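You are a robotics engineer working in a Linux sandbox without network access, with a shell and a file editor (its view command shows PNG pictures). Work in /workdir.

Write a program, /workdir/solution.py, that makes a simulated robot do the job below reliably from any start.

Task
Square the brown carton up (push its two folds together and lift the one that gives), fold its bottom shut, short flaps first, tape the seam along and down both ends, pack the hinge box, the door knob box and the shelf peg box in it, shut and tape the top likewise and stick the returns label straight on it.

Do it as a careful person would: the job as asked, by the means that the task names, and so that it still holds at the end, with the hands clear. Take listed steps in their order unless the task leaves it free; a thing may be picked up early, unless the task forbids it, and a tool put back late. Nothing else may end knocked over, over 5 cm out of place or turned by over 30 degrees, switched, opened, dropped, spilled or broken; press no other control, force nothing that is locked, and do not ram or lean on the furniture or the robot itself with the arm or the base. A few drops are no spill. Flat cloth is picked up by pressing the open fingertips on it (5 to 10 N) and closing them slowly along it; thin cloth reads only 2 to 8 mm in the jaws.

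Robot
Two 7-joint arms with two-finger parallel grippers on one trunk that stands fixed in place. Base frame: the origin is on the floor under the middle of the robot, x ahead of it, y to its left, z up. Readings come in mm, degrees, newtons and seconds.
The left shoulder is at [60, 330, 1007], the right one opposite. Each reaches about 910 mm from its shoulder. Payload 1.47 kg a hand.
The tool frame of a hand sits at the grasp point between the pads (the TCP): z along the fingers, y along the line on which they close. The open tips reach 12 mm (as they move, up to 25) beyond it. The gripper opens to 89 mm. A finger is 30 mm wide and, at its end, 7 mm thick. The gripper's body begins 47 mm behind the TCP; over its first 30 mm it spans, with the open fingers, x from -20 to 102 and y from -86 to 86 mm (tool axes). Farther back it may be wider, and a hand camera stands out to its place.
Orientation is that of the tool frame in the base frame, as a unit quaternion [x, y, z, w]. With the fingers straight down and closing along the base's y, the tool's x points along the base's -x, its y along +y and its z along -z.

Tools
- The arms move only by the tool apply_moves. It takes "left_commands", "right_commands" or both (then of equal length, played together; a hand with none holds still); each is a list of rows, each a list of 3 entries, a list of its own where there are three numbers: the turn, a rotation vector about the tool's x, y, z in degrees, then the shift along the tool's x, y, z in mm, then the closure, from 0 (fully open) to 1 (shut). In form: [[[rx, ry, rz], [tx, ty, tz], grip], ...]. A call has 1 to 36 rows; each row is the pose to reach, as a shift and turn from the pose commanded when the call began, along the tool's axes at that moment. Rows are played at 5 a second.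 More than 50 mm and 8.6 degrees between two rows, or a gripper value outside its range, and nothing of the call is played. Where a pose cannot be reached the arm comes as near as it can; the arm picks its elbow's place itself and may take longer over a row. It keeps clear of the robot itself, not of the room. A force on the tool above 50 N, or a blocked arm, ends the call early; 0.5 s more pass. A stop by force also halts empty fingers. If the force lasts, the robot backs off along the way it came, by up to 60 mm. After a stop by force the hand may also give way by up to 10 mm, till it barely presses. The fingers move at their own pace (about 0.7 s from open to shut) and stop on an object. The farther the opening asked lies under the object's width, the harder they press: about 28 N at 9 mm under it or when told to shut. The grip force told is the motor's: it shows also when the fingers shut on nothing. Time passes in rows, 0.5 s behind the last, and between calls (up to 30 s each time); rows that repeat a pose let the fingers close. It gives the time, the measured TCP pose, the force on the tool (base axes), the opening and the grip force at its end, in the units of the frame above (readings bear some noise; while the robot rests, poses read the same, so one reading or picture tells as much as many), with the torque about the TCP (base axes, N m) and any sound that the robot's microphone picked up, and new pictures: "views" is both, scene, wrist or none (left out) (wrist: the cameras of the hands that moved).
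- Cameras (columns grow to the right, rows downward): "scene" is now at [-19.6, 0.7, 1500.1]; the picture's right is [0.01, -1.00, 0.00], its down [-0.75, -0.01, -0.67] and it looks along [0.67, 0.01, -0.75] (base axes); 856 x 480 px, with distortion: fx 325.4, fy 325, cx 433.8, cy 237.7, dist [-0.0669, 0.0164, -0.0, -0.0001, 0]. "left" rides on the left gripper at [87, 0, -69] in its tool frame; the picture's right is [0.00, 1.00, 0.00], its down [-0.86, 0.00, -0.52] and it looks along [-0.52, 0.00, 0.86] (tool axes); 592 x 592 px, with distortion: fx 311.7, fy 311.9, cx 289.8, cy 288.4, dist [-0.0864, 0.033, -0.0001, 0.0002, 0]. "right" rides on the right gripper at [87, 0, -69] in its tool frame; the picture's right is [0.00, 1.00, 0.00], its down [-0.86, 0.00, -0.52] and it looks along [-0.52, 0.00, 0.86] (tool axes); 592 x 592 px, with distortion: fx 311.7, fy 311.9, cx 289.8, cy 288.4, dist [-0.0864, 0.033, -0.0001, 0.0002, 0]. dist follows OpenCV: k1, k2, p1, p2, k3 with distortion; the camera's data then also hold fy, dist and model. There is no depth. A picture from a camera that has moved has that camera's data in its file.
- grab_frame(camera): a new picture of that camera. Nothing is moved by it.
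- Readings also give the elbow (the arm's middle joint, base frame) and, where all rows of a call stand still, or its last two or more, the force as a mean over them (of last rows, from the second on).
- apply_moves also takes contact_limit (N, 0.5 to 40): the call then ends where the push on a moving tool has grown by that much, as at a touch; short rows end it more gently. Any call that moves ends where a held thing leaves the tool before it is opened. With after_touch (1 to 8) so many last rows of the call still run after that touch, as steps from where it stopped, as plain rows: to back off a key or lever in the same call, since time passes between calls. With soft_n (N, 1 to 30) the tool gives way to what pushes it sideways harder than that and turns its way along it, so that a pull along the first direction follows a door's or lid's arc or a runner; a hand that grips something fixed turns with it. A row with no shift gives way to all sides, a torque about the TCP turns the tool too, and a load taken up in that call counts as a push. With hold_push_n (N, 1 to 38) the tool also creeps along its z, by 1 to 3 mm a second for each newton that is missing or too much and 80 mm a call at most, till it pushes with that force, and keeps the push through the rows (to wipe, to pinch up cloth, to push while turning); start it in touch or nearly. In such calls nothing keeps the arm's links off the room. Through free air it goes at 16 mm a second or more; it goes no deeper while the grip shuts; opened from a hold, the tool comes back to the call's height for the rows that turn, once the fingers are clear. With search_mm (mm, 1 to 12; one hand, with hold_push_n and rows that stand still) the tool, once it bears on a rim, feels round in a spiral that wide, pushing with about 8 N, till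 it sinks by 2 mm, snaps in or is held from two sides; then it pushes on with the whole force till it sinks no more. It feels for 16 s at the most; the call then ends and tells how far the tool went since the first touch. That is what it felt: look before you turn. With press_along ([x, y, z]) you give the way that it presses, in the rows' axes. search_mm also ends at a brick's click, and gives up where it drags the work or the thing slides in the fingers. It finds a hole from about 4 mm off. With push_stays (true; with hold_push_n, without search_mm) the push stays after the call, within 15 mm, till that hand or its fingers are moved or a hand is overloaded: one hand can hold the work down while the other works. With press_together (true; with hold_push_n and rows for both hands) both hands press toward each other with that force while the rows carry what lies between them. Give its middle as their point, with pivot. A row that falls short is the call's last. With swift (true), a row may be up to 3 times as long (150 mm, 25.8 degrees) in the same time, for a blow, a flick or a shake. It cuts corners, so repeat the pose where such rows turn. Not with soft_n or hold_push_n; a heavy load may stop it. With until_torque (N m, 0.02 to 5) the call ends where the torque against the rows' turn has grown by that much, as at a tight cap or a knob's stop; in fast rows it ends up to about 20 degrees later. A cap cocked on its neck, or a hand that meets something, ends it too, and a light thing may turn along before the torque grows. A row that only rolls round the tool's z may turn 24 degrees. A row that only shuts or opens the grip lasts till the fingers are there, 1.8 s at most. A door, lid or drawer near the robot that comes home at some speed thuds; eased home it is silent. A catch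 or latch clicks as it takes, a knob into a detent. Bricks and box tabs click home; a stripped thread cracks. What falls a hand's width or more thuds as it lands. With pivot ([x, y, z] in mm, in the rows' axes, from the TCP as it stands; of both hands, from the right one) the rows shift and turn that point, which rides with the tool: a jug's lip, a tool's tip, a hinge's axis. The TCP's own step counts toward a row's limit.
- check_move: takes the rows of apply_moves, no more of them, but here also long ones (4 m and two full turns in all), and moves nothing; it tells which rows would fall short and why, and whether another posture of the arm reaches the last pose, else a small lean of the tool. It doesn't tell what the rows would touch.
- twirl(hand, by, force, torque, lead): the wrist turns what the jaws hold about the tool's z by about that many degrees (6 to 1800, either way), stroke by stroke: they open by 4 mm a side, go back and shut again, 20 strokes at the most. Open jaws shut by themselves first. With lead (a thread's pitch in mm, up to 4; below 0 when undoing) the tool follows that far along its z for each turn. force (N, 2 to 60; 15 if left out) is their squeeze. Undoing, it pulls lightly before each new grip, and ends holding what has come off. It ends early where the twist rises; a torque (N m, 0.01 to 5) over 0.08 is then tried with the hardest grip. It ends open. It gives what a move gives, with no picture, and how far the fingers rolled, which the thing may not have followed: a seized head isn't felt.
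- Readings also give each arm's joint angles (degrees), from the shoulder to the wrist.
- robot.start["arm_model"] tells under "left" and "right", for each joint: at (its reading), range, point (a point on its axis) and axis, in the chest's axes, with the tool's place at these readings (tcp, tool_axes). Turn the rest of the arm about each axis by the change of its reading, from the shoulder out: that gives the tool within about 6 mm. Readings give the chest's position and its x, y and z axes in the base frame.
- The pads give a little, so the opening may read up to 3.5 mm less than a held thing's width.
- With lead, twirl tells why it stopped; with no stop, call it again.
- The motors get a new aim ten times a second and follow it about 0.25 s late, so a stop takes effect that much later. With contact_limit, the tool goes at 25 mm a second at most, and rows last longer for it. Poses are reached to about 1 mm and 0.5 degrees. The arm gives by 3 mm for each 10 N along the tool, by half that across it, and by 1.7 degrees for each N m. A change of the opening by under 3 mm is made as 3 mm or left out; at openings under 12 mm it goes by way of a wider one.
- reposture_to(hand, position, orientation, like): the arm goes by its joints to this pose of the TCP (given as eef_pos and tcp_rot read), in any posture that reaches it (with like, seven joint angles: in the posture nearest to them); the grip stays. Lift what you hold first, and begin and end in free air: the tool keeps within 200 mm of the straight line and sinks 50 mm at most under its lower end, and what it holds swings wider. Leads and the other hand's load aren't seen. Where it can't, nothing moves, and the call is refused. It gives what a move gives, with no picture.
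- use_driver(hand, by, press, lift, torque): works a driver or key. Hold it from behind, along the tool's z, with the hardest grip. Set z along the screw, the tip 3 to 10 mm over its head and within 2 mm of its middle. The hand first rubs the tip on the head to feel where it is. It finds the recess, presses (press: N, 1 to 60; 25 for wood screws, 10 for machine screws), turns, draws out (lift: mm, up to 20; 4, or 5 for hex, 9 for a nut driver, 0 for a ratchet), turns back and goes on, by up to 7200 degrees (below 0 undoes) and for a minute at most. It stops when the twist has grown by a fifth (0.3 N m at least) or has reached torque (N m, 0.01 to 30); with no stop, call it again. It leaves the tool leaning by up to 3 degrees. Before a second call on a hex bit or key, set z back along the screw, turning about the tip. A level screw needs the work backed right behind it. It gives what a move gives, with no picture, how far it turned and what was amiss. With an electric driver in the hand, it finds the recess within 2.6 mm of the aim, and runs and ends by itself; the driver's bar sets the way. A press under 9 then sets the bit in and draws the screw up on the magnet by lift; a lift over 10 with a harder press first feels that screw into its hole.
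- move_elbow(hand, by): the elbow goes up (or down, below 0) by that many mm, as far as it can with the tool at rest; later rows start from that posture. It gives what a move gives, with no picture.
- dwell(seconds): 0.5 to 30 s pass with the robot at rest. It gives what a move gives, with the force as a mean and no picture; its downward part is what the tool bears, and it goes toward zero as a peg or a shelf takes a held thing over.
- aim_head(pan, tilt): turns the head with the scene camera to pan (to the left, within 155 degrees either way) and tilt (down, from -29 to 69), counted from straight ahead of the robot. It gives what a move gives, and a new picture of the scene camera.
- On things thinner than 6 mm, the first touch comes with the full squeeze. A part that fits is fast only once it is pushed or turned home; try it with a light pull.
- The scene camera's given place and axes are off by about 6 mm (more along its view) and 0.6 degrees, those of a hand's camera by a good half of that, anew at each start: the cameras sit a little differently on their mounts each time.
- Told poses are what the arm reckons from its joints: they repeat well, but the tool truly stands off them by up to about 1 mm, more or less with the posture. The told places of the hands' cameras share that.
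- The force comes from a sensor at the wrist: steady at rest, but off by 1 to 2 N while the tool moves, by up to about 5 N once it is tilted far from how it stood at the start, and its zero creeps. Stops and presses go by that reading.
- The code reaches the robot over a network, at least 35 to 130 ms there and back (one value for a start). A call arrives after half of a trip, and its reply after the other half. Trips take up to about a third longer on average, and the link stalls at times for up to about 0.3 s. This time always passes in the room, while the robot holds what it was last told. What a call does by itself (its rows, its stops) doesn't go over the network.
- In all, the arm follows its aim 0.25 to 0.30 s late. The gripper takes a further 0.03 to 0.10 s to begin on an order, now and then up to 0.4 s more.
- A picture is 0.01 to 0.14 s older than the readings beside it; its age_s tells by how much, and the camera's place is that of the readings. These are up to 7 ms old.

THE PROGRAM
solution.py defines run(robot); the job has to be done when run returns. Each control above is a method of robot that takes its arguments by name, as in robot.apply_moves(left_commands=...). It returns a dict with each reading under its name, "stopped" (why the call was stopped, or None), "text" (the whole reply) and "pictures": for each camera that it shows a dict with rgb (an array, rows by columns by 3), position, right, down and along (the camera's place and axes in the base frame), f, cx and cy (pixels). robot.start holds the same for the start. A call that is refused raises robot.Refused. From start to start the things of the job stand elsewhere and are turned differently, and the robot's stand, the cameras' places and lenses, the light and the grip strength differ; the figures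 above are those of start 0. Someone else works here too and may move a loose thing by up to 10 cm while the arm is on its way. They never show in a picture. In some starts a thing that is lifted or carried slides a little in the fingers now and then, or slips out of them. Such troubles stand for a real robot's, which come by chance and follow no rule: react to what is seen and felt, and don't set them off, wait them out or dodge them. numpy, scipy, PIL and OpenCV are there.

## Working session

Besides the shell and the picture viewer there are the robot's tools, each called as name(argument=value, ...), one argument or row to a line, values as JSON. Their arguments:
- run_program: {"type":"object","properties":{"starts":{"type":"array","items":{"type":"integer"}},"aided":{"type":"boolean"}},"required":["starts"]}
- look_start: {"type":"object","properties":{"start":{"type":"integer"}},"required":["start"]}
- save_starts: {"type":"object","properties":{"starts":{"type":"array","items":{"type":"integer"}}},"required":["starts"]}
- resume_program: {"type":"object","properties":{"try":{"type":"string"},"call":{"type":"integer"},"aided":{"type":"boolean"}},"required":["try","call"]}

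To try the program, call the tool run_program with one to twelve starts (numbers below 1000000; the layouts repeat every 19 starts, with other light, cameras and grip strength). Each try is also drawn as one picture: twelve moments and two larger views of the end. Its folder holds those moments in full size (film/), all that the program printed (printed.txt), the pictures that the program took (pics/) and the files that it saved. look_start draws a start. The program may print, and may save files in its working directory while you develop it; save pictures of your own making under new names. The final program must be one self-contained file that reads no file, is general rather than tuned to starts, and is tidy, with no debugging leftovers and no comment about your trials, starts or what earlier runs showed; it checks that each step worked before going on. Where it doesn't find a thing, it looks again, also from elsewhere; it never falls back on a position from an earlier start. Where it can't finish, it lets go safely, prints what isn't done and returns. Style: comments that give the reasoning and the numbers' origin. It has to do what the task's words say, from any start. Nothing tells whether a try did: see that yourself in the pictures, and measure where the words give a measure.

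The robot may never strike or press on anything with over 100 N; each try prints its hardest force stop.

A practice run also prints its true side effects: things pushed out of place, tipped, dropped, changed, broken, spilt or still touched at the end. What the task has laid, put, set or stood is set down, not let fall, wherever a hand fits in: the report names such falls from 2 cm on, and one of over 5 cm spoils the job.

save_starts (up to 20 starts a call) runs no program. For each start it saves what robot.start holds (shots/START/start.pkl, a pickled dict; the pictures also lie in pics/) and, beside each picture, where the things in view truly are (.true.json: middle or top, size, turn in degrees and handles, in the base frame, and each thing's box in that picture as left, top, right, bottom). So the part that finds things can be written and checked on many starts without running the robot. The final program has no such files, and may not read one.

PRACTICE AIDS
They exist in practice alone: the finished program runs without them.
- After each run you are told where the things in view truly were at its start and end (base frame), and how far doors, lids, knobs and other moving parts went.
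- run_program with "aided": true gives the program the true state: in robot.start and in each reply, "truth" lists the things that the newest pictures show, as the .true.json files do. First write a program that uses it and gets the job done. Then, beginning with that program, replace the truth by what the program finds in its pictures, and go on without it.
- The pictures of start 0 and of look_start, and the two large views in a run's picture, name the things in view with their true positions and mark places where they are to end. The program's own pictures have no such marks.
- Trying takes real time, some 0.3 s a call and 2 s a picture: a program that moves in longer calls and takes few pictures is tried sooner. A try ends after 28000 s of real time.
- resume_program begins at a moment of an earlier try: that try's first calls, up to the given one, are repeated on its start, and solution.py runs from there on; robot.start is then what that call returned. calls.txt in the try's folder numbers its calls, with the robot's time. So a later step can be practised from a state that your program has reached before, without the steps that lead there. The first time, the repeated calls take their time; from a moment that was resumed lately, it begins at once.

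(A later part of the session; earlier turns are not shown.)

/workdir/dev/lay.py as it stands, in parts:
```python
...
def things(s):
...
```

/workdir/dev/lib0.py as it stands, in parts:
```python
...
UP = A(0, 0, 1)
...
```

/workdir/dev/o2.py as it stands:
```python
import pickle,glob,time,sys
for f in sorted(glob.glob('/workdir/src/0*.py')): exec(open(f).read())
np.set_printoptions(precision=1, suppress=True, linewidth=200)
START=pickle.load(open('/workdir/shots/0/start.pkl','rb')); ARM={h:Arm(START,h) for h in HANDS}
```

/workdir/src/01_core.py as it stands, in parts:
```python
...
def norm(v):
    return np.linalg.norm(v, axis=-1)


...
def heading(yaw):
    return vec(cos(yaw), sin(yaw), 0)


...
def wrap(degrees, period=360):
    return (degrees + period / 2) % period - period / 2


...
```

View /workdir/v/a.png

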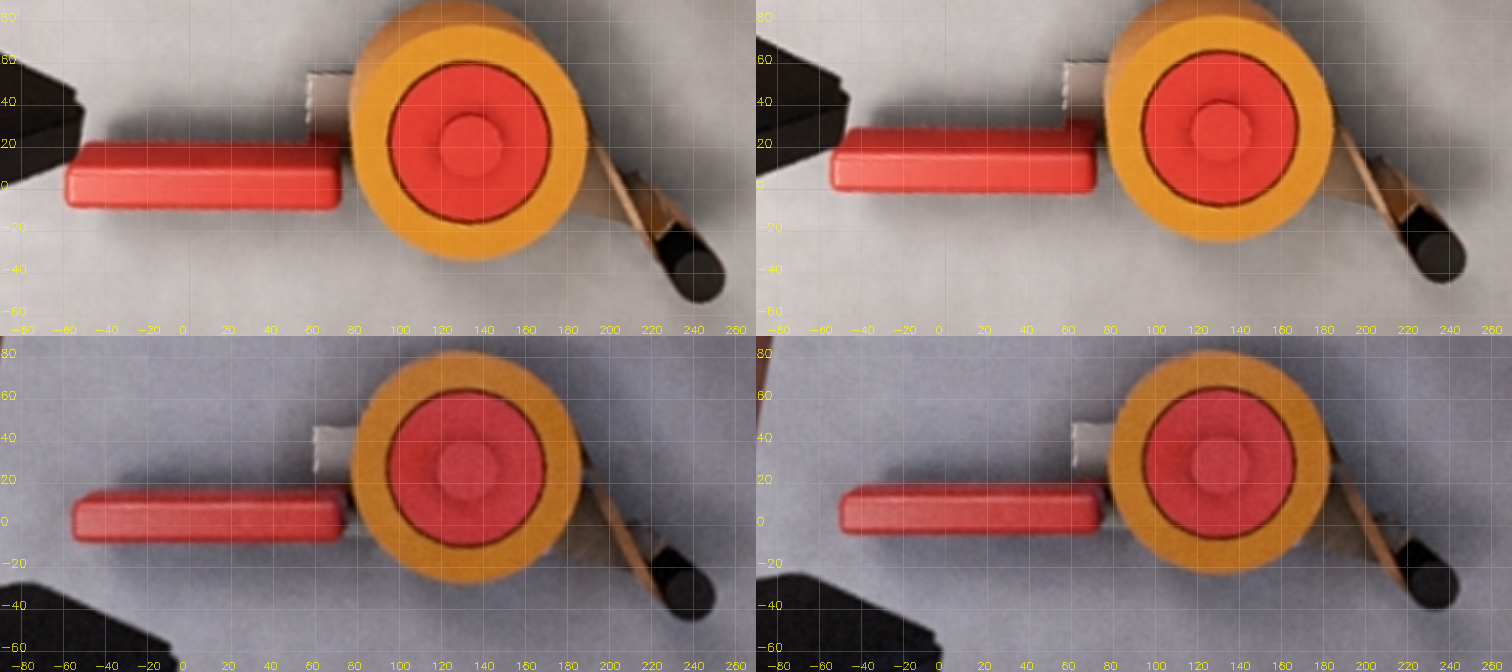

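```bash
cd /workdir/src; cat > 04_vision.py <<'E'

# ---------------------------------------------------------------- seeing

BENCH = 720     # height of the bench top


def ramp(value, none, full):
    return np.clip((value - none) / (full - none), 0, 1)


class View:
    """One picture, its camera's geometry, and maps of the colours that matter."""

    def __init__(self, picture, mount):
        self.picture = picture
        self.mount = mount      # the camera's slip on its mount: 3 shifts, 3 turns
        self.height, self.width = picture['rgb'].shape[:2]
        self.maps = self.colour_maps()

    def camera(self, mount=None):
        mount = self.mount if mount is None else mount
        axes = np.column_stack([self.picture[name] for name in ('right', 'down', 'along')])
        slip = Rotation.from_rotvec(mount[3:], degrees=True).as_matrix()
        return self.picture['position'] + axes @ mount[:3], axes @ slip

    def pixels(self, points, mount=None):
        place, axes = self.camera(mount)
        local = (points - place) @ axes
        flat = np.clip(local[..., :2] / np.maximum(local[..., 2:], 1), -3, 3)
        pic, r2 = self.picture, (flat ** 2).sum(-1, keepdims=True)
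        k1, k2, _, _, k3 = pic['dist']      # the tangential terms stay far under a pixel
        flat = flat * (1 + r2 * (k1 + r2 * (k2 + r2 * k3)))
        return flat * (pic['f'], pic['fy']) + (pic['cx'], pic['cy'])

    def inside(self, pixels):
        return ((pixels > 3) & (pixels < (self.width - 4, self.height - 4))).all(-1)

    @staticmethod
    def sample(image, pixels):
        pixels = np.clip(pixels, -9, 9999).astype(np.float32)
        return cv2.remap(image, pixels[..., 0], pixels[..., 1], cv2.INTER_LINEAR)

    def colour_maps(self):
        """0 to 1 per pixel for each colour, with the grey bench as the white balance."""
        rgb = cv2.GaussianBlur(self.picture['rgb'].astype(np.float32), (0, 0), 0.6) + 6
        pixels = self.pixels(plan_points(BENCH, 8))
        seen = self.sample(rgb, pixels)[self.inside(pixels)]
        if len(seen) < 200:
            seen = rgb[::8, ::8].reshape(-1, 3)
        tint = np.ptp(seen, axis=1) / seen.max(1)
        dull = seen[(tint < 0.3) & (seen.mean(1) > 60) & (seen.mean(1) < 200)]
        grey = np.median(dull, axis=0) if len(dull) else vec(128, 128, 128)
        hue, sat, value = cv2.split(cv2.cvtColor(rgb / grey.astype(np.float32), cv2.COLOR_RGB2HSV))

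        def near(middle, half):
            return ramp(np.abs(wrap(hue - middle)), half + 6, half)

        return {'card': near(35, 14) * ramp(sat, 0.08, 0.42),
                'red': near(0, 12) * ramp(sat, 0.15, 0.6),
                'green': near(125, 35) * ramp(sat, 0.1, 0.45),
                'blue': near(216, 15) * ramp(sat, 0.25, 0.6),
                'white': ramp(value, 1.0, 1.35) * ramp(sat, 0.35, 0.2),
                'grey': ramp(sat, 0.25, 0.15) * ramp(value, 0.3, 0.5),
                'dark': ramp(value, 0.6, 0.3)}

    def plan(self, colour, z):
        """A colour's map laid out on the level z, as seen from above."""
        pixels = self.pixels(plan_points(z, PLAN_CELL))
        return self.sample(self.maps[colour], pixels) * self.inside(pixels)


PLAN_CORNER, PLAN_SIZE, PLAN_CELL = vec(330, -860), vec(640, 1360), 2   # what the arms can reach


def plan_points(z, cell):
    y, x = np.meshgrid(np.arange(0, PLAN_SIZE[1], cell), np.arange(0, PLAN_SIZE[0], cell))
    return np.stack([x + PLAN_CORNER[0], y + PLAN_CORNER[1], np.full_like(x, z)], -1)

E
cd ../dev; cat >> o2.py <<'E'
def load(f,mount=None):
    pic,T=pickle.load(open(f if f.endswith('.pkl') else glob.glob(f'/workdir/runs/{f}.pkl')[0],'rb'))
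    return View(pic,np.zeros(6) if mount is None else mount),{t['name']:t for t in T or []}
def tile(ims,cols,scale=1,name='a'):
    h=max(i.shape[0] for i in ims); w=max(i.shape[1] for i in ims)
    ims=[cv2.copyMakeBorder(i,0,h-i.shape[0],0,w-i.shape[1],0) for i in ims]; ims+=[ims[0]*0]*(-len(ims)%cols)
    im=np.vstack([np.hstack(ims[i:i+cols]) for i in range(0,len(ims),cols)])
    cv2.imwrite(f'/workdir/v/{name}.png',cv2.resize(im,None,fx=scale,fy=scale,interpolation=cv2.INTER_AREA if scale<1 else cv2.INTER_CUBIC))
E
cat > /tmp/c.py <<'E'
exec(open('/workdir/dev/o2.py').read())
ims=[]
for f in ('024_start19/S','024_start23/S','025_start35/S','049_start0/009_scene','024_start23/L1','025_start35/L2','024_start27/R1','046_start0/003_left'):
    v,T=load(f); m=v.maps
    im=sum(m[k][...,None]*vec(*c) for k,c in dict(card=(0,200,255),red=(0,0,255),green=(0,255,0),blue=(255,80,0),white=(255,255,255)).items())
    im=np.clip(im,0,255).astype(np.uint8)
    ims.append(cv2.resize(im[80:380,200:660],None,fx=1.28,fy=1.28) if im.shape[1]>600 else im[:400])
tile(ims,3,.9)
E
python3 /tmp/c.py
```

```text
(no output)
```

View /workdir/v/a.png

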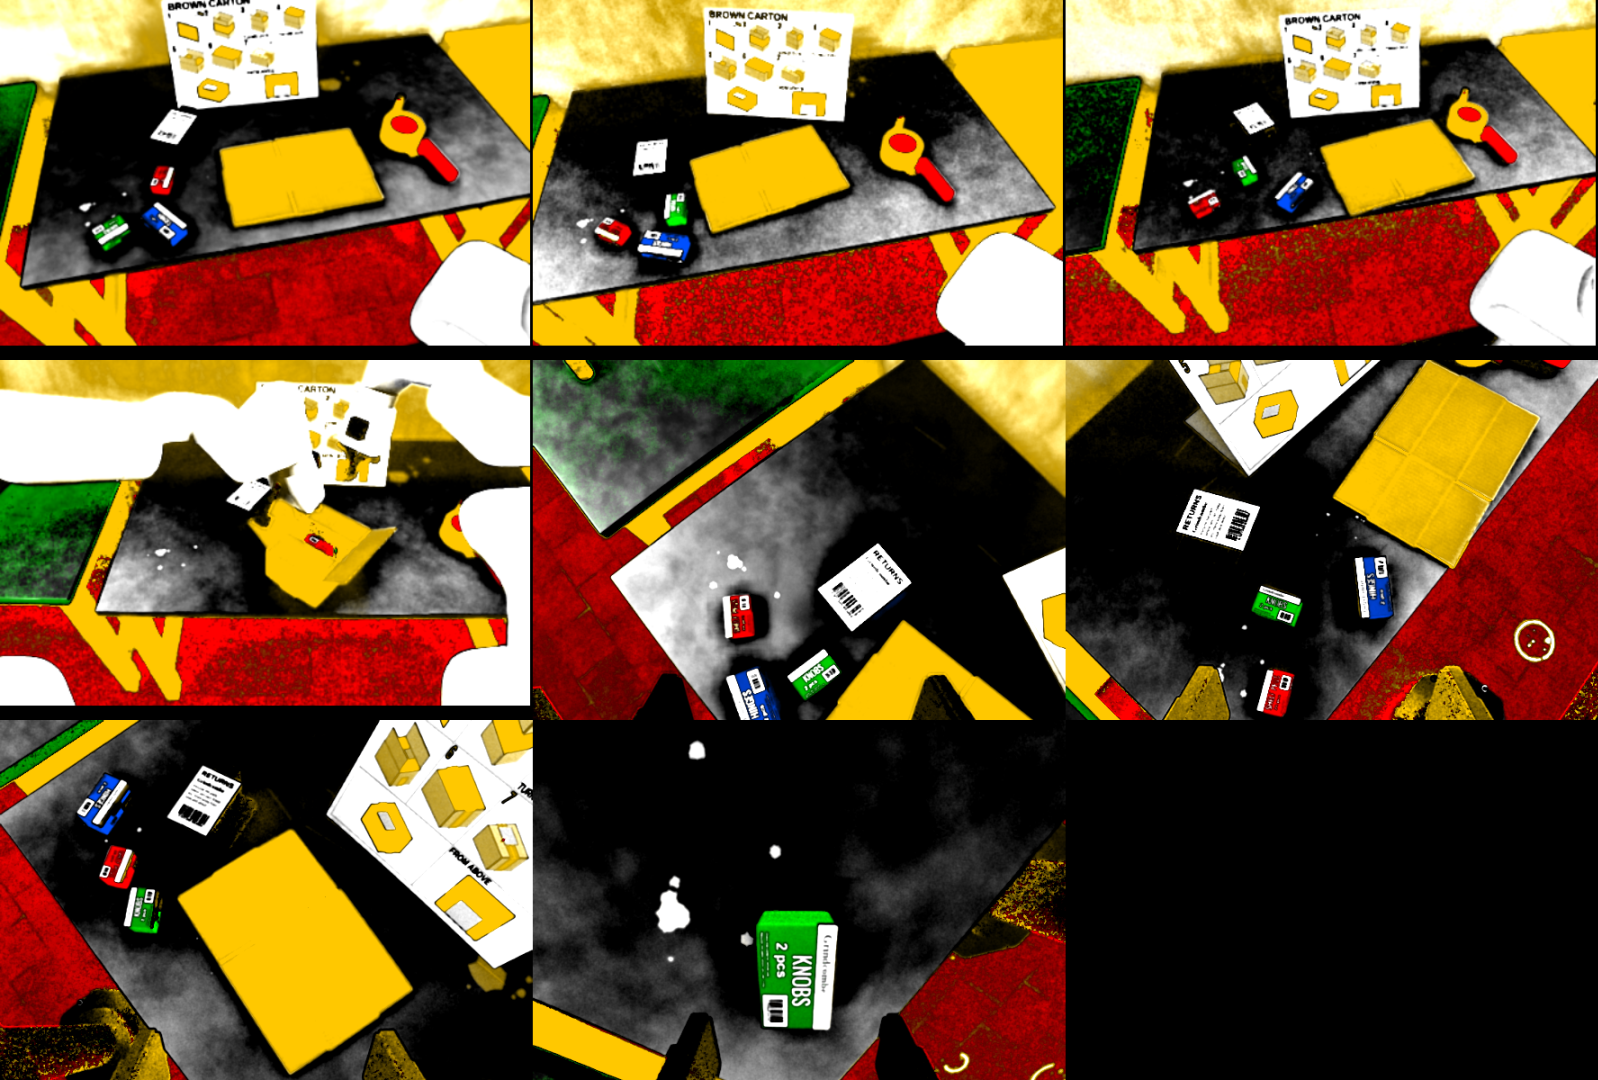

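```bash
cd /workdir/src; python3 - <<'E'
s=open('04_vision.py').read()
s=s.replace("'card': near(35, 14) * ramp(sat, 0.08, 0.42),","'card': near(35, 14) * ramp(sat, 0.08, 0.45) * ramp(value, 0.25, 0.4),")
s=s.replace("'white': ramp(value, 1.0, 1.35)","'white': ramp(value, 1.05, 1.5)")
s=s.replace("return self.sample(self.maps[colour], pixels) * self.inside(pixels)","return self.sample(self.maps[colour], pixels) * self.inside(pixels)")
s+='''
def block(x, y, z):
    """The corners of a block that spans the three ranges."""
    return vec(*[(a, b, c) for a in x for b in y for c in z])


class Thing:
    """A thing as convex parts. Its state is x, y, yaw and what else shapes it."""

    def __init__(self, parts, colours, state, doubt):
        self.parts = parts                  # the rest of the state -> corners of each part
        self.colours = colours
        self.state = np.array(state, float)
        self.doubt = np.array(doubt, float)     # how far each number may be off
        self.match = 0.0                    # share of its outline that the pictures showed

    place = property(lambda self: vec(*self.state[:2], 0))
    yaw = property(lambda self: self.state[2])
    along = property(lambda self: heading(self.state[2]))
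    across = property(lambda self: heading(self.state[2] + 90))

    def corners(self, state=None):
        x, y, yaw, *shape = self.state if state is None else state
        R = np.column_stack([heading(yaw), heading(yaw + 90), UP])
        return [part @ R.T + (x, y, 0) for part in self.parts(*shape)]

    def outline(self, view):
        """Points round its silhouette, as weights on its corners, with their outward normals."""
        place, axes = view.camera()
        parts = self.corners()
        local = (np.vstack(parts) - place) @ axes
        flat = local[:, :2] / np.maximum(local[:, 2:], 1) * view.picture['f']
        edges, first = [], 0
        for index, part in enumerate(parts):
            ring = first + cv2.convexHull(flat[first:first + len(part)].astype(np.float32),
                                          returnPoints=False)[:, 0]
            sides = flat[np.roll(ring, -1)] - flat[ring]
            normals = sides[:, ::-1] * (1, -1) / (norm(sides)[:, None] + 1e-9)
            edges.append((index, ring, sides, normals))
            first += len(part)
        weights, outward, one = [], [], np.eye(len(flat))
        for index, ring, sides, normals in edges:
            for a, b, side, normal in zip(ring, np.roll(ring, -1), sides, normals):
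                count = int(min(norm(side) / 4 + 0.5, 30))
                t = (np.arange(count)[:, None] + 0.5) / max(count, 1)
                mix = one[a] * (1 - t) + one[b] * t
                for other, others_ring, _, others_normals in edges:
                    if other != index:
                        beyond = (mix @ flat + 3 * normal)[:, None] - flat[others_ring]
                        mix = mix[((beyond * others_normals).sum(-1) > 0).any(1)]
                weights.append(mix)
                outward.append(np.tile(normal, (len(mix), 1)))
        return np.vstack(weights), np.vstack(outward)

    def edges_in(self, view, reach):
        """Where the picture has the thing's colour end, within reach (mm) of its outline."""
        weights, normals = self.outline(view)
        points = weights @ np.vstack(self.corners())
        pixels = view.pixels(points)
        shown = view.inside(pixels)
        weights, normals, pixels = weights[shown], normals[shown], pixels[shown]
        if not len(pixels):
            return weights, normals, pixels, np.zeros(0)
        span = max(2.5, reach * view.picture['f'] / norm(points.mean(0) - view.camera()[0]))
        offsets = np.arange(-span - 2, span + 2.1, 0.5)
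        rays = pixels[:, None] + offsets[:, None] * normals[:, None]
        profile = np.minimum(1, sum(view.sample(view.maps[c], rays) for c in self.colours))
        fall = profile[:, :-6] - profile[:, 6:]     # over three pixels, a blurred edge's width
        best = (fall * (1 - 0.3 * (offsets[3:-3] / span) ** 2)).argmax(1)
        rows, window = np.arange(len(best)), best[:, None] + np.arange(6)
        slope = np.maximum(profile[:, :-1] - profile[:, 1:], 0)[rows[:, None], window] ** 2 + 1e-9
        offset = (slope * (offsets[window] + 0.25)).sum(1) / slope.sum(1)
        return weights, normals, pixels + offset[:, None] * normals, ramp(fall[rows, best], 0.15, 0.5)


def fit(things, views, reach=16, mounts=()):
    """Moves the things' outlines onto the pictures' edges, ignoring what hides them.

    The given camera mounts, pairs of (slip, doubt), are fitted along with them.
    """
    unknowns = [(thing.state, thing.doubt) for thing in things] + list(mounts)
    before = np.concatenate([values for values, _ in unknowns])
    doubt = np.concatenate([doubt for _, doubt in unknowns])
    cuts = np.cumsum([len(values) for values, _ in unknowns])[:-1]

    def put(numbers):
        for (values, _), new in zip(unknowns, np.split(numbers, cuts)):
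            values[:] = new

    def gaps(numbers):
        put(numbers)
        corners = {thing: np.vstack(thing.corners()) for thing in things}
        return np.concatenate([((view.pixels(weights @ corners[thing]) - seen) * normals).sum(1)
                               for thing, view, weights, normals, seen, _ in found])

    now = before.copy()
    for span in np.geomspace(reach, 3, 6):
        found = [(thing, view, *thing.edges_in(view, span)) for thing in things for view in views]
        sharp = np.concatenate([entry[-1] for entry in found])
        gap = gaps(now)
        J = np.column_stack([gaps(now + step) - gap for step in np.diag(doubt / 100)]) * 100
        change = np.zeros(len(now))
        for tolerance in np.geomspace(span / 2, max(span / 8, 0.6), 4):
            # neighbouring samples share their errors, so each counts for a third
            trust = sharp / (1 + ((gap + J @ change) / tolerance) ** 2) ** 2 / 3
            change = np.linalg.solve(J.T @ (J * trust[:, None]) + np.eye(len(now)),
                                     (before - now) / doubt - J.T @ (trust * gap))
        now += change * doubt
        put(now)
    agrees = sharp * (np.abs(gaps(now)) < 1.5)
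    owner = np.concatenate([np.full(len(entry[-1]), things.index(entry[0])) for entry in found])
    for index, thing in enumerate(things):
        thing.match = agrees[owner == index].sum() / max(20, (owner == index).sum())


# ---------------------------------------------------------------- the things

FLAT_LENGTH, FLAT_WIDTH = 370, 251
BOXES = {'hinge box': ('blue', 100, 52, 36), 'door knob box': ('green', 70, 45, 38),
         'shelf peg box': ('red', 65, 42, 30)}
LABEL_LENGTH, LABEL_WIDTH, FEEDER_TOP = 114, 76, BENCH + 75
HANDLE_HEIGHT = BENCH + 29


def flat_carton(x, y, yaw):
    """Yaw runs from the fold beside the upper short wall to the other fold."""
    half = FLAT_LENGTH / 2
    slab = block((-half, half), (-FLAT_WIDTH / 2, FLAT_WIDTH / 2), (BENCH + 1, BENCH + 10))
    return Thing(lambda: [slab], ['card'], (x, y, yaw), (20, 20, 8))


def small_box(name, x, y, yaw):
    colour, length, width, height = BOXES[name]
    body = block((-length / 2, length / 2), (-width / 2, width / 2), (BENCH, BENCH + height))
    return Thing(lambda: [body], [colour, 'white'], (x, y, yaw), (15, 15, 20))


def label_on_feeder(x, y, yaw):
    sheet = block((-LABEL_LENGTH / 2, LABEL_LENGTH / 2), (-LABEL_WIDTH / 2, LABEL_WIDTH / 2),
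                  (FEEDER_TOP,))
    return Thing(lambda: [sheet], ['white'], (x, y, yaw), (15, 15, 10))


def tape_gun(x, y, yaw):
    """Its red parts: the handle, whose middle is its place, and the roll's hub."""
    handle = block((-56, 72), (-11, 11), (HANDLE_HEIGHT - 16, HANDLE_HEIGHT + 16))
    hub = vec(*[vec(130, 26, HANDLE_HEIGHT + 26) + 36 * heading(a) for a in range(0, 360, 15)])
    return Thing(lambda: [handle, hub], ['red'], (x, y, yaw), (15, 15, 8))

'''
open('04_vision.py','w').write(s)
E
cd ../dev; cat >> o2.py <<'E'
def draw(v,things,scale=1,crop=None):
    im=cv2.resize(v.picture['rgb'][:,:,::-1],None,fx=scale,fy=scale,interpolation=cv2.INTER_CUBIC); P=[]
    for t in things:
        w,n,seen,s=t.edges_in(v,3); px=v.pixels(w@np.vstack(t.corners())); P.append(px)
        for p,q,k in zip(px,seen,s): cv2.circle(im,tuple(((p+.5)*scale-.5).round().astype(int)),1,(0,255,0) if k>.5 and norm(p-q)<1.5 else (255,0,255),-1)
    if crop:
        P=np.vstack(P); a=np.maximum(P.min(0)-crop,0)*scale; b=(P.max(0)+crop)*scale; im=im[int(a[1]):int(b[1]),int(a[0]):int(b[0])]
    return im
def true_things(T):
    o={}; t=T['brown carton']; o['flat']=flat_carton(*(vec(*t['centre'])+75*heading(t['yaw']))[:2],t['yaw'])
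    t=T['returns label']; o['label']=label_on_feeder(*t['centre'][:2],t['yaw']+90)
    t=T['red tape gun']; o['gun']=tape_gun(*t['handles'][0][:2],t['yaw'])
    for n in BOXES: t=T[n]; o[n]=small_box(n,*t['centre'][:2],t['yaw'])
    return o
def survey_set(s,names):
    M={k:np.zeros(6) for k in 'LRS'}; V={}; T={}
    for n in ('L0','L1','L2','R0','R1','R2','S'):
        v,t=load(f'02[45]_start{s}/{n}',M[n[0]]); T.update(t)
        if n in names: V[n]=v
    return M,V,T
E
cat > /tmp/c.py <<'E'
exec(open('/workdir/dev/o2.py').read())
E=[]
for s in range(19,38):
    M,V,T=survey_set(s,('L0','L1','L2','R0','R1','R2','S'))
    if 'red tape gun' not in T: print(s,'no gun'); continue
    o=true_things(T); tr={k:t.state.copy() for k,t in o.items()}
    t0=time.time(); fit(list(o.values()),list(V.values()),20,[(M['L'],vec(2.5,2.5,2.5,.25,.25,.25)),(M['R'],vec(2.5,2.5,2.5,.25,.25,.25)),(M['S'],vec(4,4,7,.5,.5,.5))])
    E.append([t.state-tr[k] for k,t in o.items()])
    print(s,np.array([t.match for t in o.values()])*10,M['L'],M['S'],round(time.time()-t0,1))
    if s==19: tile([draw(V[k],o.values(),2,20) for k in ('L0','R0','S','L2')],2,.9)
E=np.array(E); print(E.mean(0),E.std(0),abs(E).max(0),sep='\n')
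E
python3 /tmp/c.py
```

```text
19 [ 6.1 10.   7.3  5.8  7.2  9.1] [ 1.3  3.9 -2.7 -0.2 -0.2  0. ] [  0.1   0.  -14.7   0.2   0.3   0.1] 0.4
20 [6.  9.7 7.5 6.4 5.  9. ] [-0.5  1.4 -3.8 -0.3 -0.2 -0.4] [ 0.6  1.6 -1.5 -0.4  0.2  0.1] 0.4
21 [ 6.5 10.   8.1  4.6  6.   7.3] [-3.2 -1.3 -0.7 -0.1 -0.2  0.1] [-3.6  0.1 -0.  -0.3 -1.1  0.5] 0.4
22 no gun
23 [6.3 9.2 8.7 7.2 7.4 8.4] [-1.7  0.6  3.4 -0.1 -0.  -0.1] [ 1.7  0.5  3.7 -0.2  0.4 -0.4] 0.4
24 [ 6.5 10.   7.8  4.7  7.2  8.6] [ 1.   2.2 -5.4 -0.1 -0.   0.4] [-0.   2.   0.1 -0.6  0.  -0.4] 0.4
25 [ 6.1 10.   7.6  5.7  7.5  8.6] [-0.6 -2.6 -2.9 -0.  -0.2 -0.3] [-0.5 -1.2 -8.4  0.2 -0.1  0.1] 0.4
26 [ 6.7 10.   7.3  5.7  5.3  7.7] [ 4.  -1.9  0.9 -0.1  0.2  0.1] [ 2.2  0.3  3.7 -0.1  0.5 -0.2] 0.4
27 [6.8 8.7 5.9 5.2 3.4 7.9] [ 0.5  0.6 -1.9 -0.1  0.1 -0.1] [-1.5 -1.6 -1.8  0.4 -0.5  0.1] 0.4
28 [ 7.1 10.   7.4  5.5  6.7  8.6] [ 3.4 -1.7 -4.2  0.2  0.1 -0.2] [  0.4   1.6 -10.2  -0.3   0.2   0.1] 0.4
29 [ 6.8 10.   6.9  5.4  5.1  9.2] [ 1.5 -1.7  3.9  0.1  0.1  0.2] [-0.3 -1.2  1.3  0.1 -0.   0.4] 0.5
30 [6.3 9.4 6.3 5.6 5.  8.6] [ 1.7 -2.6 -0.4 -0.2 -0.1 -0.1] [-0.1 -0.6 -1.5  0.1  0.  -0.4] 0.5
31 [6.4 9.9 8.  5.3 6.7 6.1] [ 1.3 -1.8 -0.4  0.2 -0.  -0.3] [-2.3  0.8  4.5 -0.4 -0.7  0.5] 0.4
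32 [5.9 9.3 6.2 3.8 5.9 9. ] [ 4.2  2.8  0.1 -0.2 -0.1 -0.2] [ 0.2 -0.7 -1.3 -0.   0.2  0.5] 0.4
33 [ 5.7 10.   7.3  4.4  6.6  8.7] [ 1.2 -2.3 -4.2  0.2  0.1 -0.1] [-0.1 -2.   2.6  0.6  0.  -0.4] 0.4
34 [6.5 8.2 7.6 5.1 6.9 9.4] [ 1.8  0.1 -1.6  0.   0.  -0.1] [-0.3  0.8 -7.9 -0.1  0.3 -0.4] 0.5
35 [ 6.3 10.   7.6  2.9  5.9  9.1] [ 0.   1.3 -4.2  0.1 -0.3  0.2] [-0.7  0.8  1.2 -0.3 -0.1 -0.2] 0.5
36 [5.4 9.9 8.3 4.6 6.2 6.4] [  0.4   0.8 -10.2   0.4   0.3  -0.2] [ 1.3 -0.3  3.1  0.1  0.4 -0.1] 0.4
37 [7.  9.4 8.2 5.6 5.6 7.3] [  0.7   2.9 -10.6  -0.    0.3  -0.1] [ 0.3  1.3  6.8 -0.6 -0.   0.4] 0.4
[[ 0.  -1.5  0.2]
 [ 0.1  0.1  0.1]
 [-0.2  0.7  0.4]
 [ 0.2  0.1  0.3]
 [ 0.2  0.  -0. ]
 [-0.   0.2  0.3]]
[[1.8 1.1 0.5]
 [0.7 1.  0.3]
 [1.3 1.5 0.4]
 [1.1 1.5 1.3]
 [1.  0.9 1.1]
 [0.8 0.9 1. ]]
[[4.2 3.  1.1]
 [1.6 2.8 0.6]
 [2.9 3.1 1. ]
 [2.4 3.5 3.6]
 [2.3 2.5 3.4]
 [1.9 1.7 3. ]]
```

View /workdir/v/a.png

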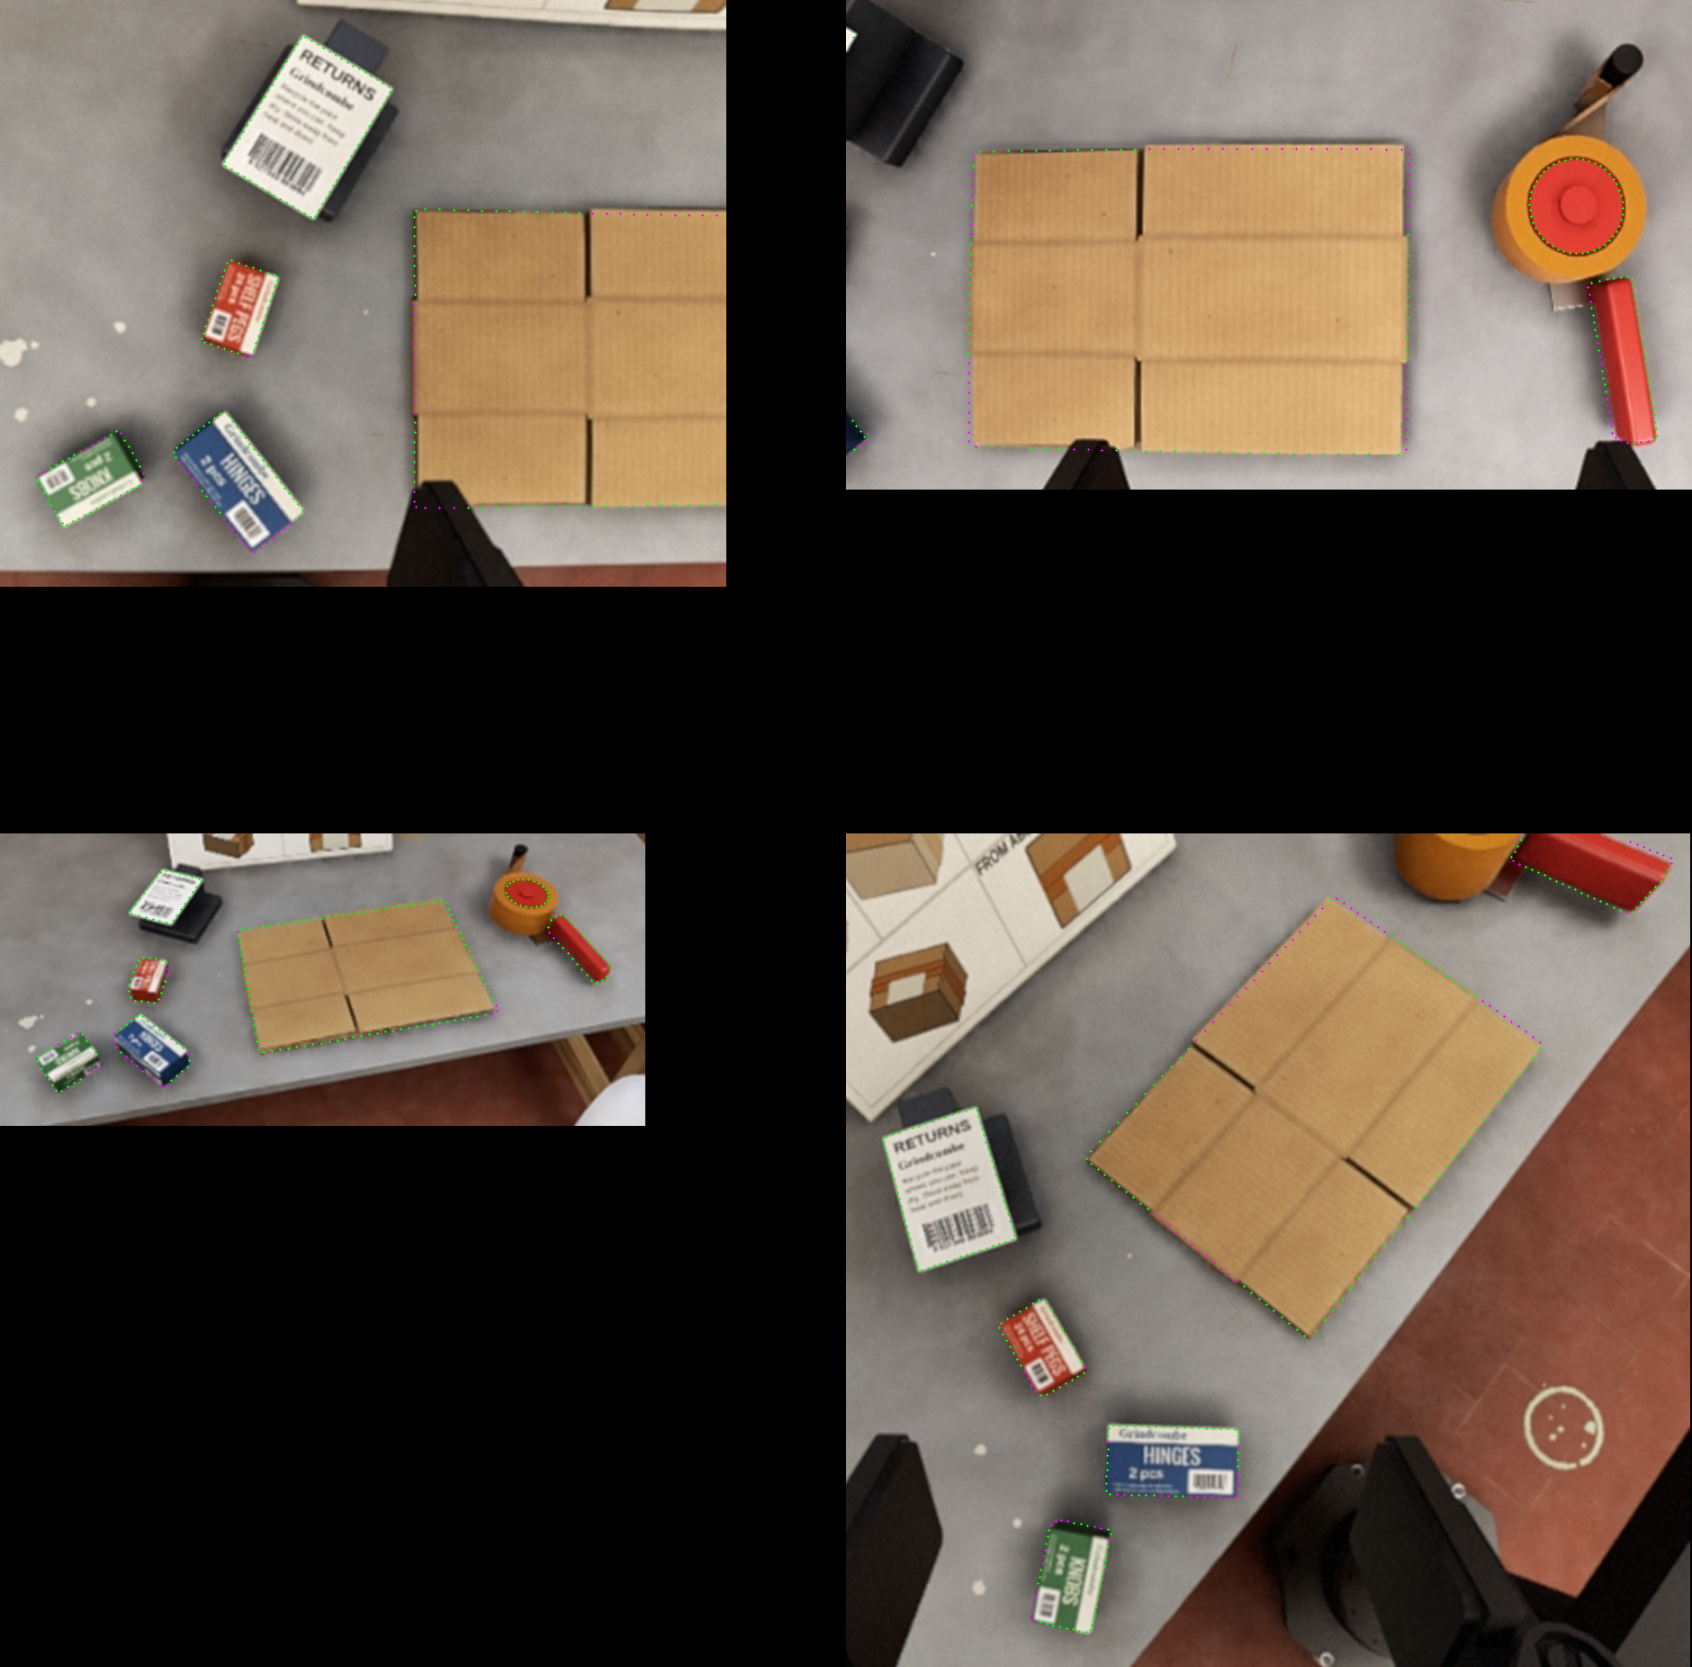

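```bash
cd /workdir/dev; cat > /tmp/c.py <<'E'
exec(open('/workdir/dev/o2.py').read())
def fparts(Lf,Lw,Wl,Ws):
    B=BENCH
    sl=lambda x0,x1,z0,z1:np.vstack([block((x0,),(-Ws,Ws),(z0-2,z0+2)),block((x1,),(-Ws,Ws),(z1-2,z1+2))])
    return [block((-33,Lf),(-Wl,Wl),(B+9,B+13)),block((-Lf,33),(-Wl,Wl),(B,B+4)),sl(-Lf,-33,B+5,B+11),sl(33,Lf,B+2,B+8),block((-Lw,Lw),(-50,50),(B+2,B+10))]
def gparts(a,b,w,h,cx,cy,r,z):
    return [block((a,b),(-w,w),(749-h,749+h)),vec(*[vec(cx,cy,z)+r*heading(k) for k in range(0,360,15)])]
R=[];H={k:[] for k in BOXES}
for s in range(19,38):
    M,V,T=survey_set(s,('L0','L1','L2','R0','R1','R2','S'))
    if 'red tape gun' not in T: continue
    o=true_things(T)
    o['flat']=Thing(fparts,['card'],[*o['flat'].state,182,186,126,122],(.4,.4,.3,3,3,3,3))
    o['gun']=Thing(gparts,['red'],[*o['gun'].state,-56,72,11,16,130,26,36,775],(.4,.4,.1,4,4,2,3,3,3,2,3))
    for k in list(BOXES)+['label']: o[k].doubt[:]=.4
    fit(list(o.values()),list(V.values()),12,[(M['L'],vec(2.5,2.5,2.5,.25,.25,.25)),(M['R'],vec(2.5,2.5,2.5,.25,.25,.25)),(M['S'],vec(4,4,7,.5,.5,.5))])
    R.append([*o['flat'].state[3:],*o['gun'].state[3:],o['flat'].match*10,o['gun'].match*10,M['L'][2],M['R'][2],M['S'][2]])
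    pickle.dump(M,open(f'/tmp/M{s}.pkl','wb'))
    for n in ('L0','S'):
      v=V[n]; rgb=v.picture['rgb'].astype(np.float32)+6; px=v.pixels(plan_points(BENCH,8)); seen=v.sample(rgb,px)[v.inside(px)]; seen=seen[(np.ptp(seen,axis=1)/seen.max(1)<.3)&(seen.mean(1)>60)&(seen.mean(1)<200)]
      hsv=cv2.cvtColor(rgb/np.median(seen,axis=0),cv2.COLOR_RGB2HSV)
      for k in BOXES:
        m=np.zeros(rgb.shape[:2],np.uint8); cv2.fillConvexPoly(m,cv2.convexHull(v.pixels(o[k].corners()[0]).astype(np.int32)),1); x=hsv[cv2.erode(m,None)>0]; x=x[x[:,1]>.3]
        if len(x)>20: H[k].append([*np.percentile(wrap(x[:,0]-{'blue':216,'red':0,'green':125}[BOXES[k][0]]),[5,50,95]),*np.percentile(x[:,1],[25,50])*10])
R=np.array(R); print(R.mean(0),R.std(0),sep='\n')
for k in H: print(k,np.mean(H[k],0),np.min(H[k],0),np.max(H[k],0))
E
python3 /tmp/c.py
```

```text
[183.2 186.8 126.9 125.6 -57.5  71.8  10.1  15.  129.9  27.   36.5 774.5   7.2   8.3  -2.5  -1.   -0.5]
[0.3 0.3 0.4 0.8 0.9 0.7 0.3 0.4 0.8 0.6 0.4 0.5 0.5 0.6 4.2 3.9 5.8]
hinge box [-0.6  1.6  8.8  4.2  5.4] [-4.1 -0.9  2.   3.8  4.6] [  2.6   4.3 167.3   5.2   6.3]
door knob box [-16.7  -3.3   4.3   3.5   3.8] [-111.9  -94.1   -3.1    3.1    3.2] [ 5.1  8.1 16.3  3.9  4.2]
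shelf peg box [ 6.8 10.4 14.1  4.2  5.3] [ 3.4  8.  10.   3.6  4.3] [ 8.7 12.1 16.7  5.1  6.7]
```

```bash
cd /workdir; ls; ls dev src; wc -l src/*; cat src/01_core.py
```

```text
dev
pics
runs
shots
solution.py
src
start0
v
dev:
L
M
e1.py
e10.py
e11.py
e12.py
e13.py
e14.py
e15.py
e16.py
e17.py
e18.py
e19.py
e2.py
e20.py
e21.py
e22.py
e23.py
e24.py
e25.py
e26.py
e27.py
e28.py
e29.py
e3.py
e30.py
e31.py
e4.py
e5.py
e6.py
e7.py
e8.py
e9.py
flip0.py
gripview.py
gun0.py
kin.py
km.py
lay.py
lib0.py
mk.sh
mont.py
o2.py
off.py
rect.py
s1.py
t1.py
t2.py

src:
01_core.py
02_arm.py
04_vision.py
   90 src/01_core.py
   72 src/02_arm.py
  227 src/04_vision.py
  389 total
"""Make up a flat carton, pack three small boxes in it, tape it shut and label it.

Lengths are in mm, angles in degrees, forces in N, places in the base frame.
A pose is (position, orientation matrix); a waypoint may add the grip's closure.
"""
import cv2
import numpy as np
from scipy.optimize import least_squares
from scipy.spatial.transform import Rotation

LEFT, RIGHT = HANDS = ('left', 'right')
SIDE = {LEFT: 1, RIGHT: -1}
X, Y, UP = np.eye(3)


class Trouble(Exception):
    """A step did not work; the text says what was seen or felt."""


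# ---------------------------------------------------------------- geometry

def vec(*values):
    return np.array(values, float)


def norm(v):
    return np.linalg.norm(v, axis=-1)


def unit(v):
    return v / norm(v)[..., None]


def sin(degrees):
    return np.sin(np.radians(degrees))


def cos(degrees):
    return np.cos(np.radians(degrees))


def heading(yaw):
    return vec(cos(yaw), sin(yaw), 0)


def yaw_of(v):
    return np.degrees(np.arctan2(v[1], v[0]))


def wrap(degrees, period=360):
    return (degrees + period / 2) % period - period / 2


def at_height(p, z):
    return vec(p[0], p[1], z)


def turn(axis, degrees):
    return Rotation.from_rotvec(unit(axis) * np.radians(degrees)).as_matrix()


def rotvec(R):
    return Rotation.from_matrix(R).as_rotvec()


def angle_between(Ra, Rb):
    return np.degrees(norm(rotvec(Ra.T @ Rb)))


def frame(fingers, camera_side):
    """Tool orientation: fingers along one direction, the camera towards another."""
    z = unit(fingers)
    x = unit(camera_side - z * (camera_side @ z))
    return np.column_stack([x, np.cross(z, x), z])


def steps_between(a, b, step, swing):
    return max(1, int(np.ceil(max(norm(b[0] - a[0]) / step, angle_between(a[1], b[1]) / swing))))


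def between(a, b, count):
    """The poses that lead from a to b in so many even steps."""
    r = rotvec(a[1].T @ b[1])
    return [(a[0] + (b[0] - a[0]) * t, a[1] @ Rotation.from_rotvec(r * t).as_matrix())
            for t in np.arange(1, count + 1) / count]


def shifted(pose, by):
    return (pose[0] + by, *pose[1:])
```

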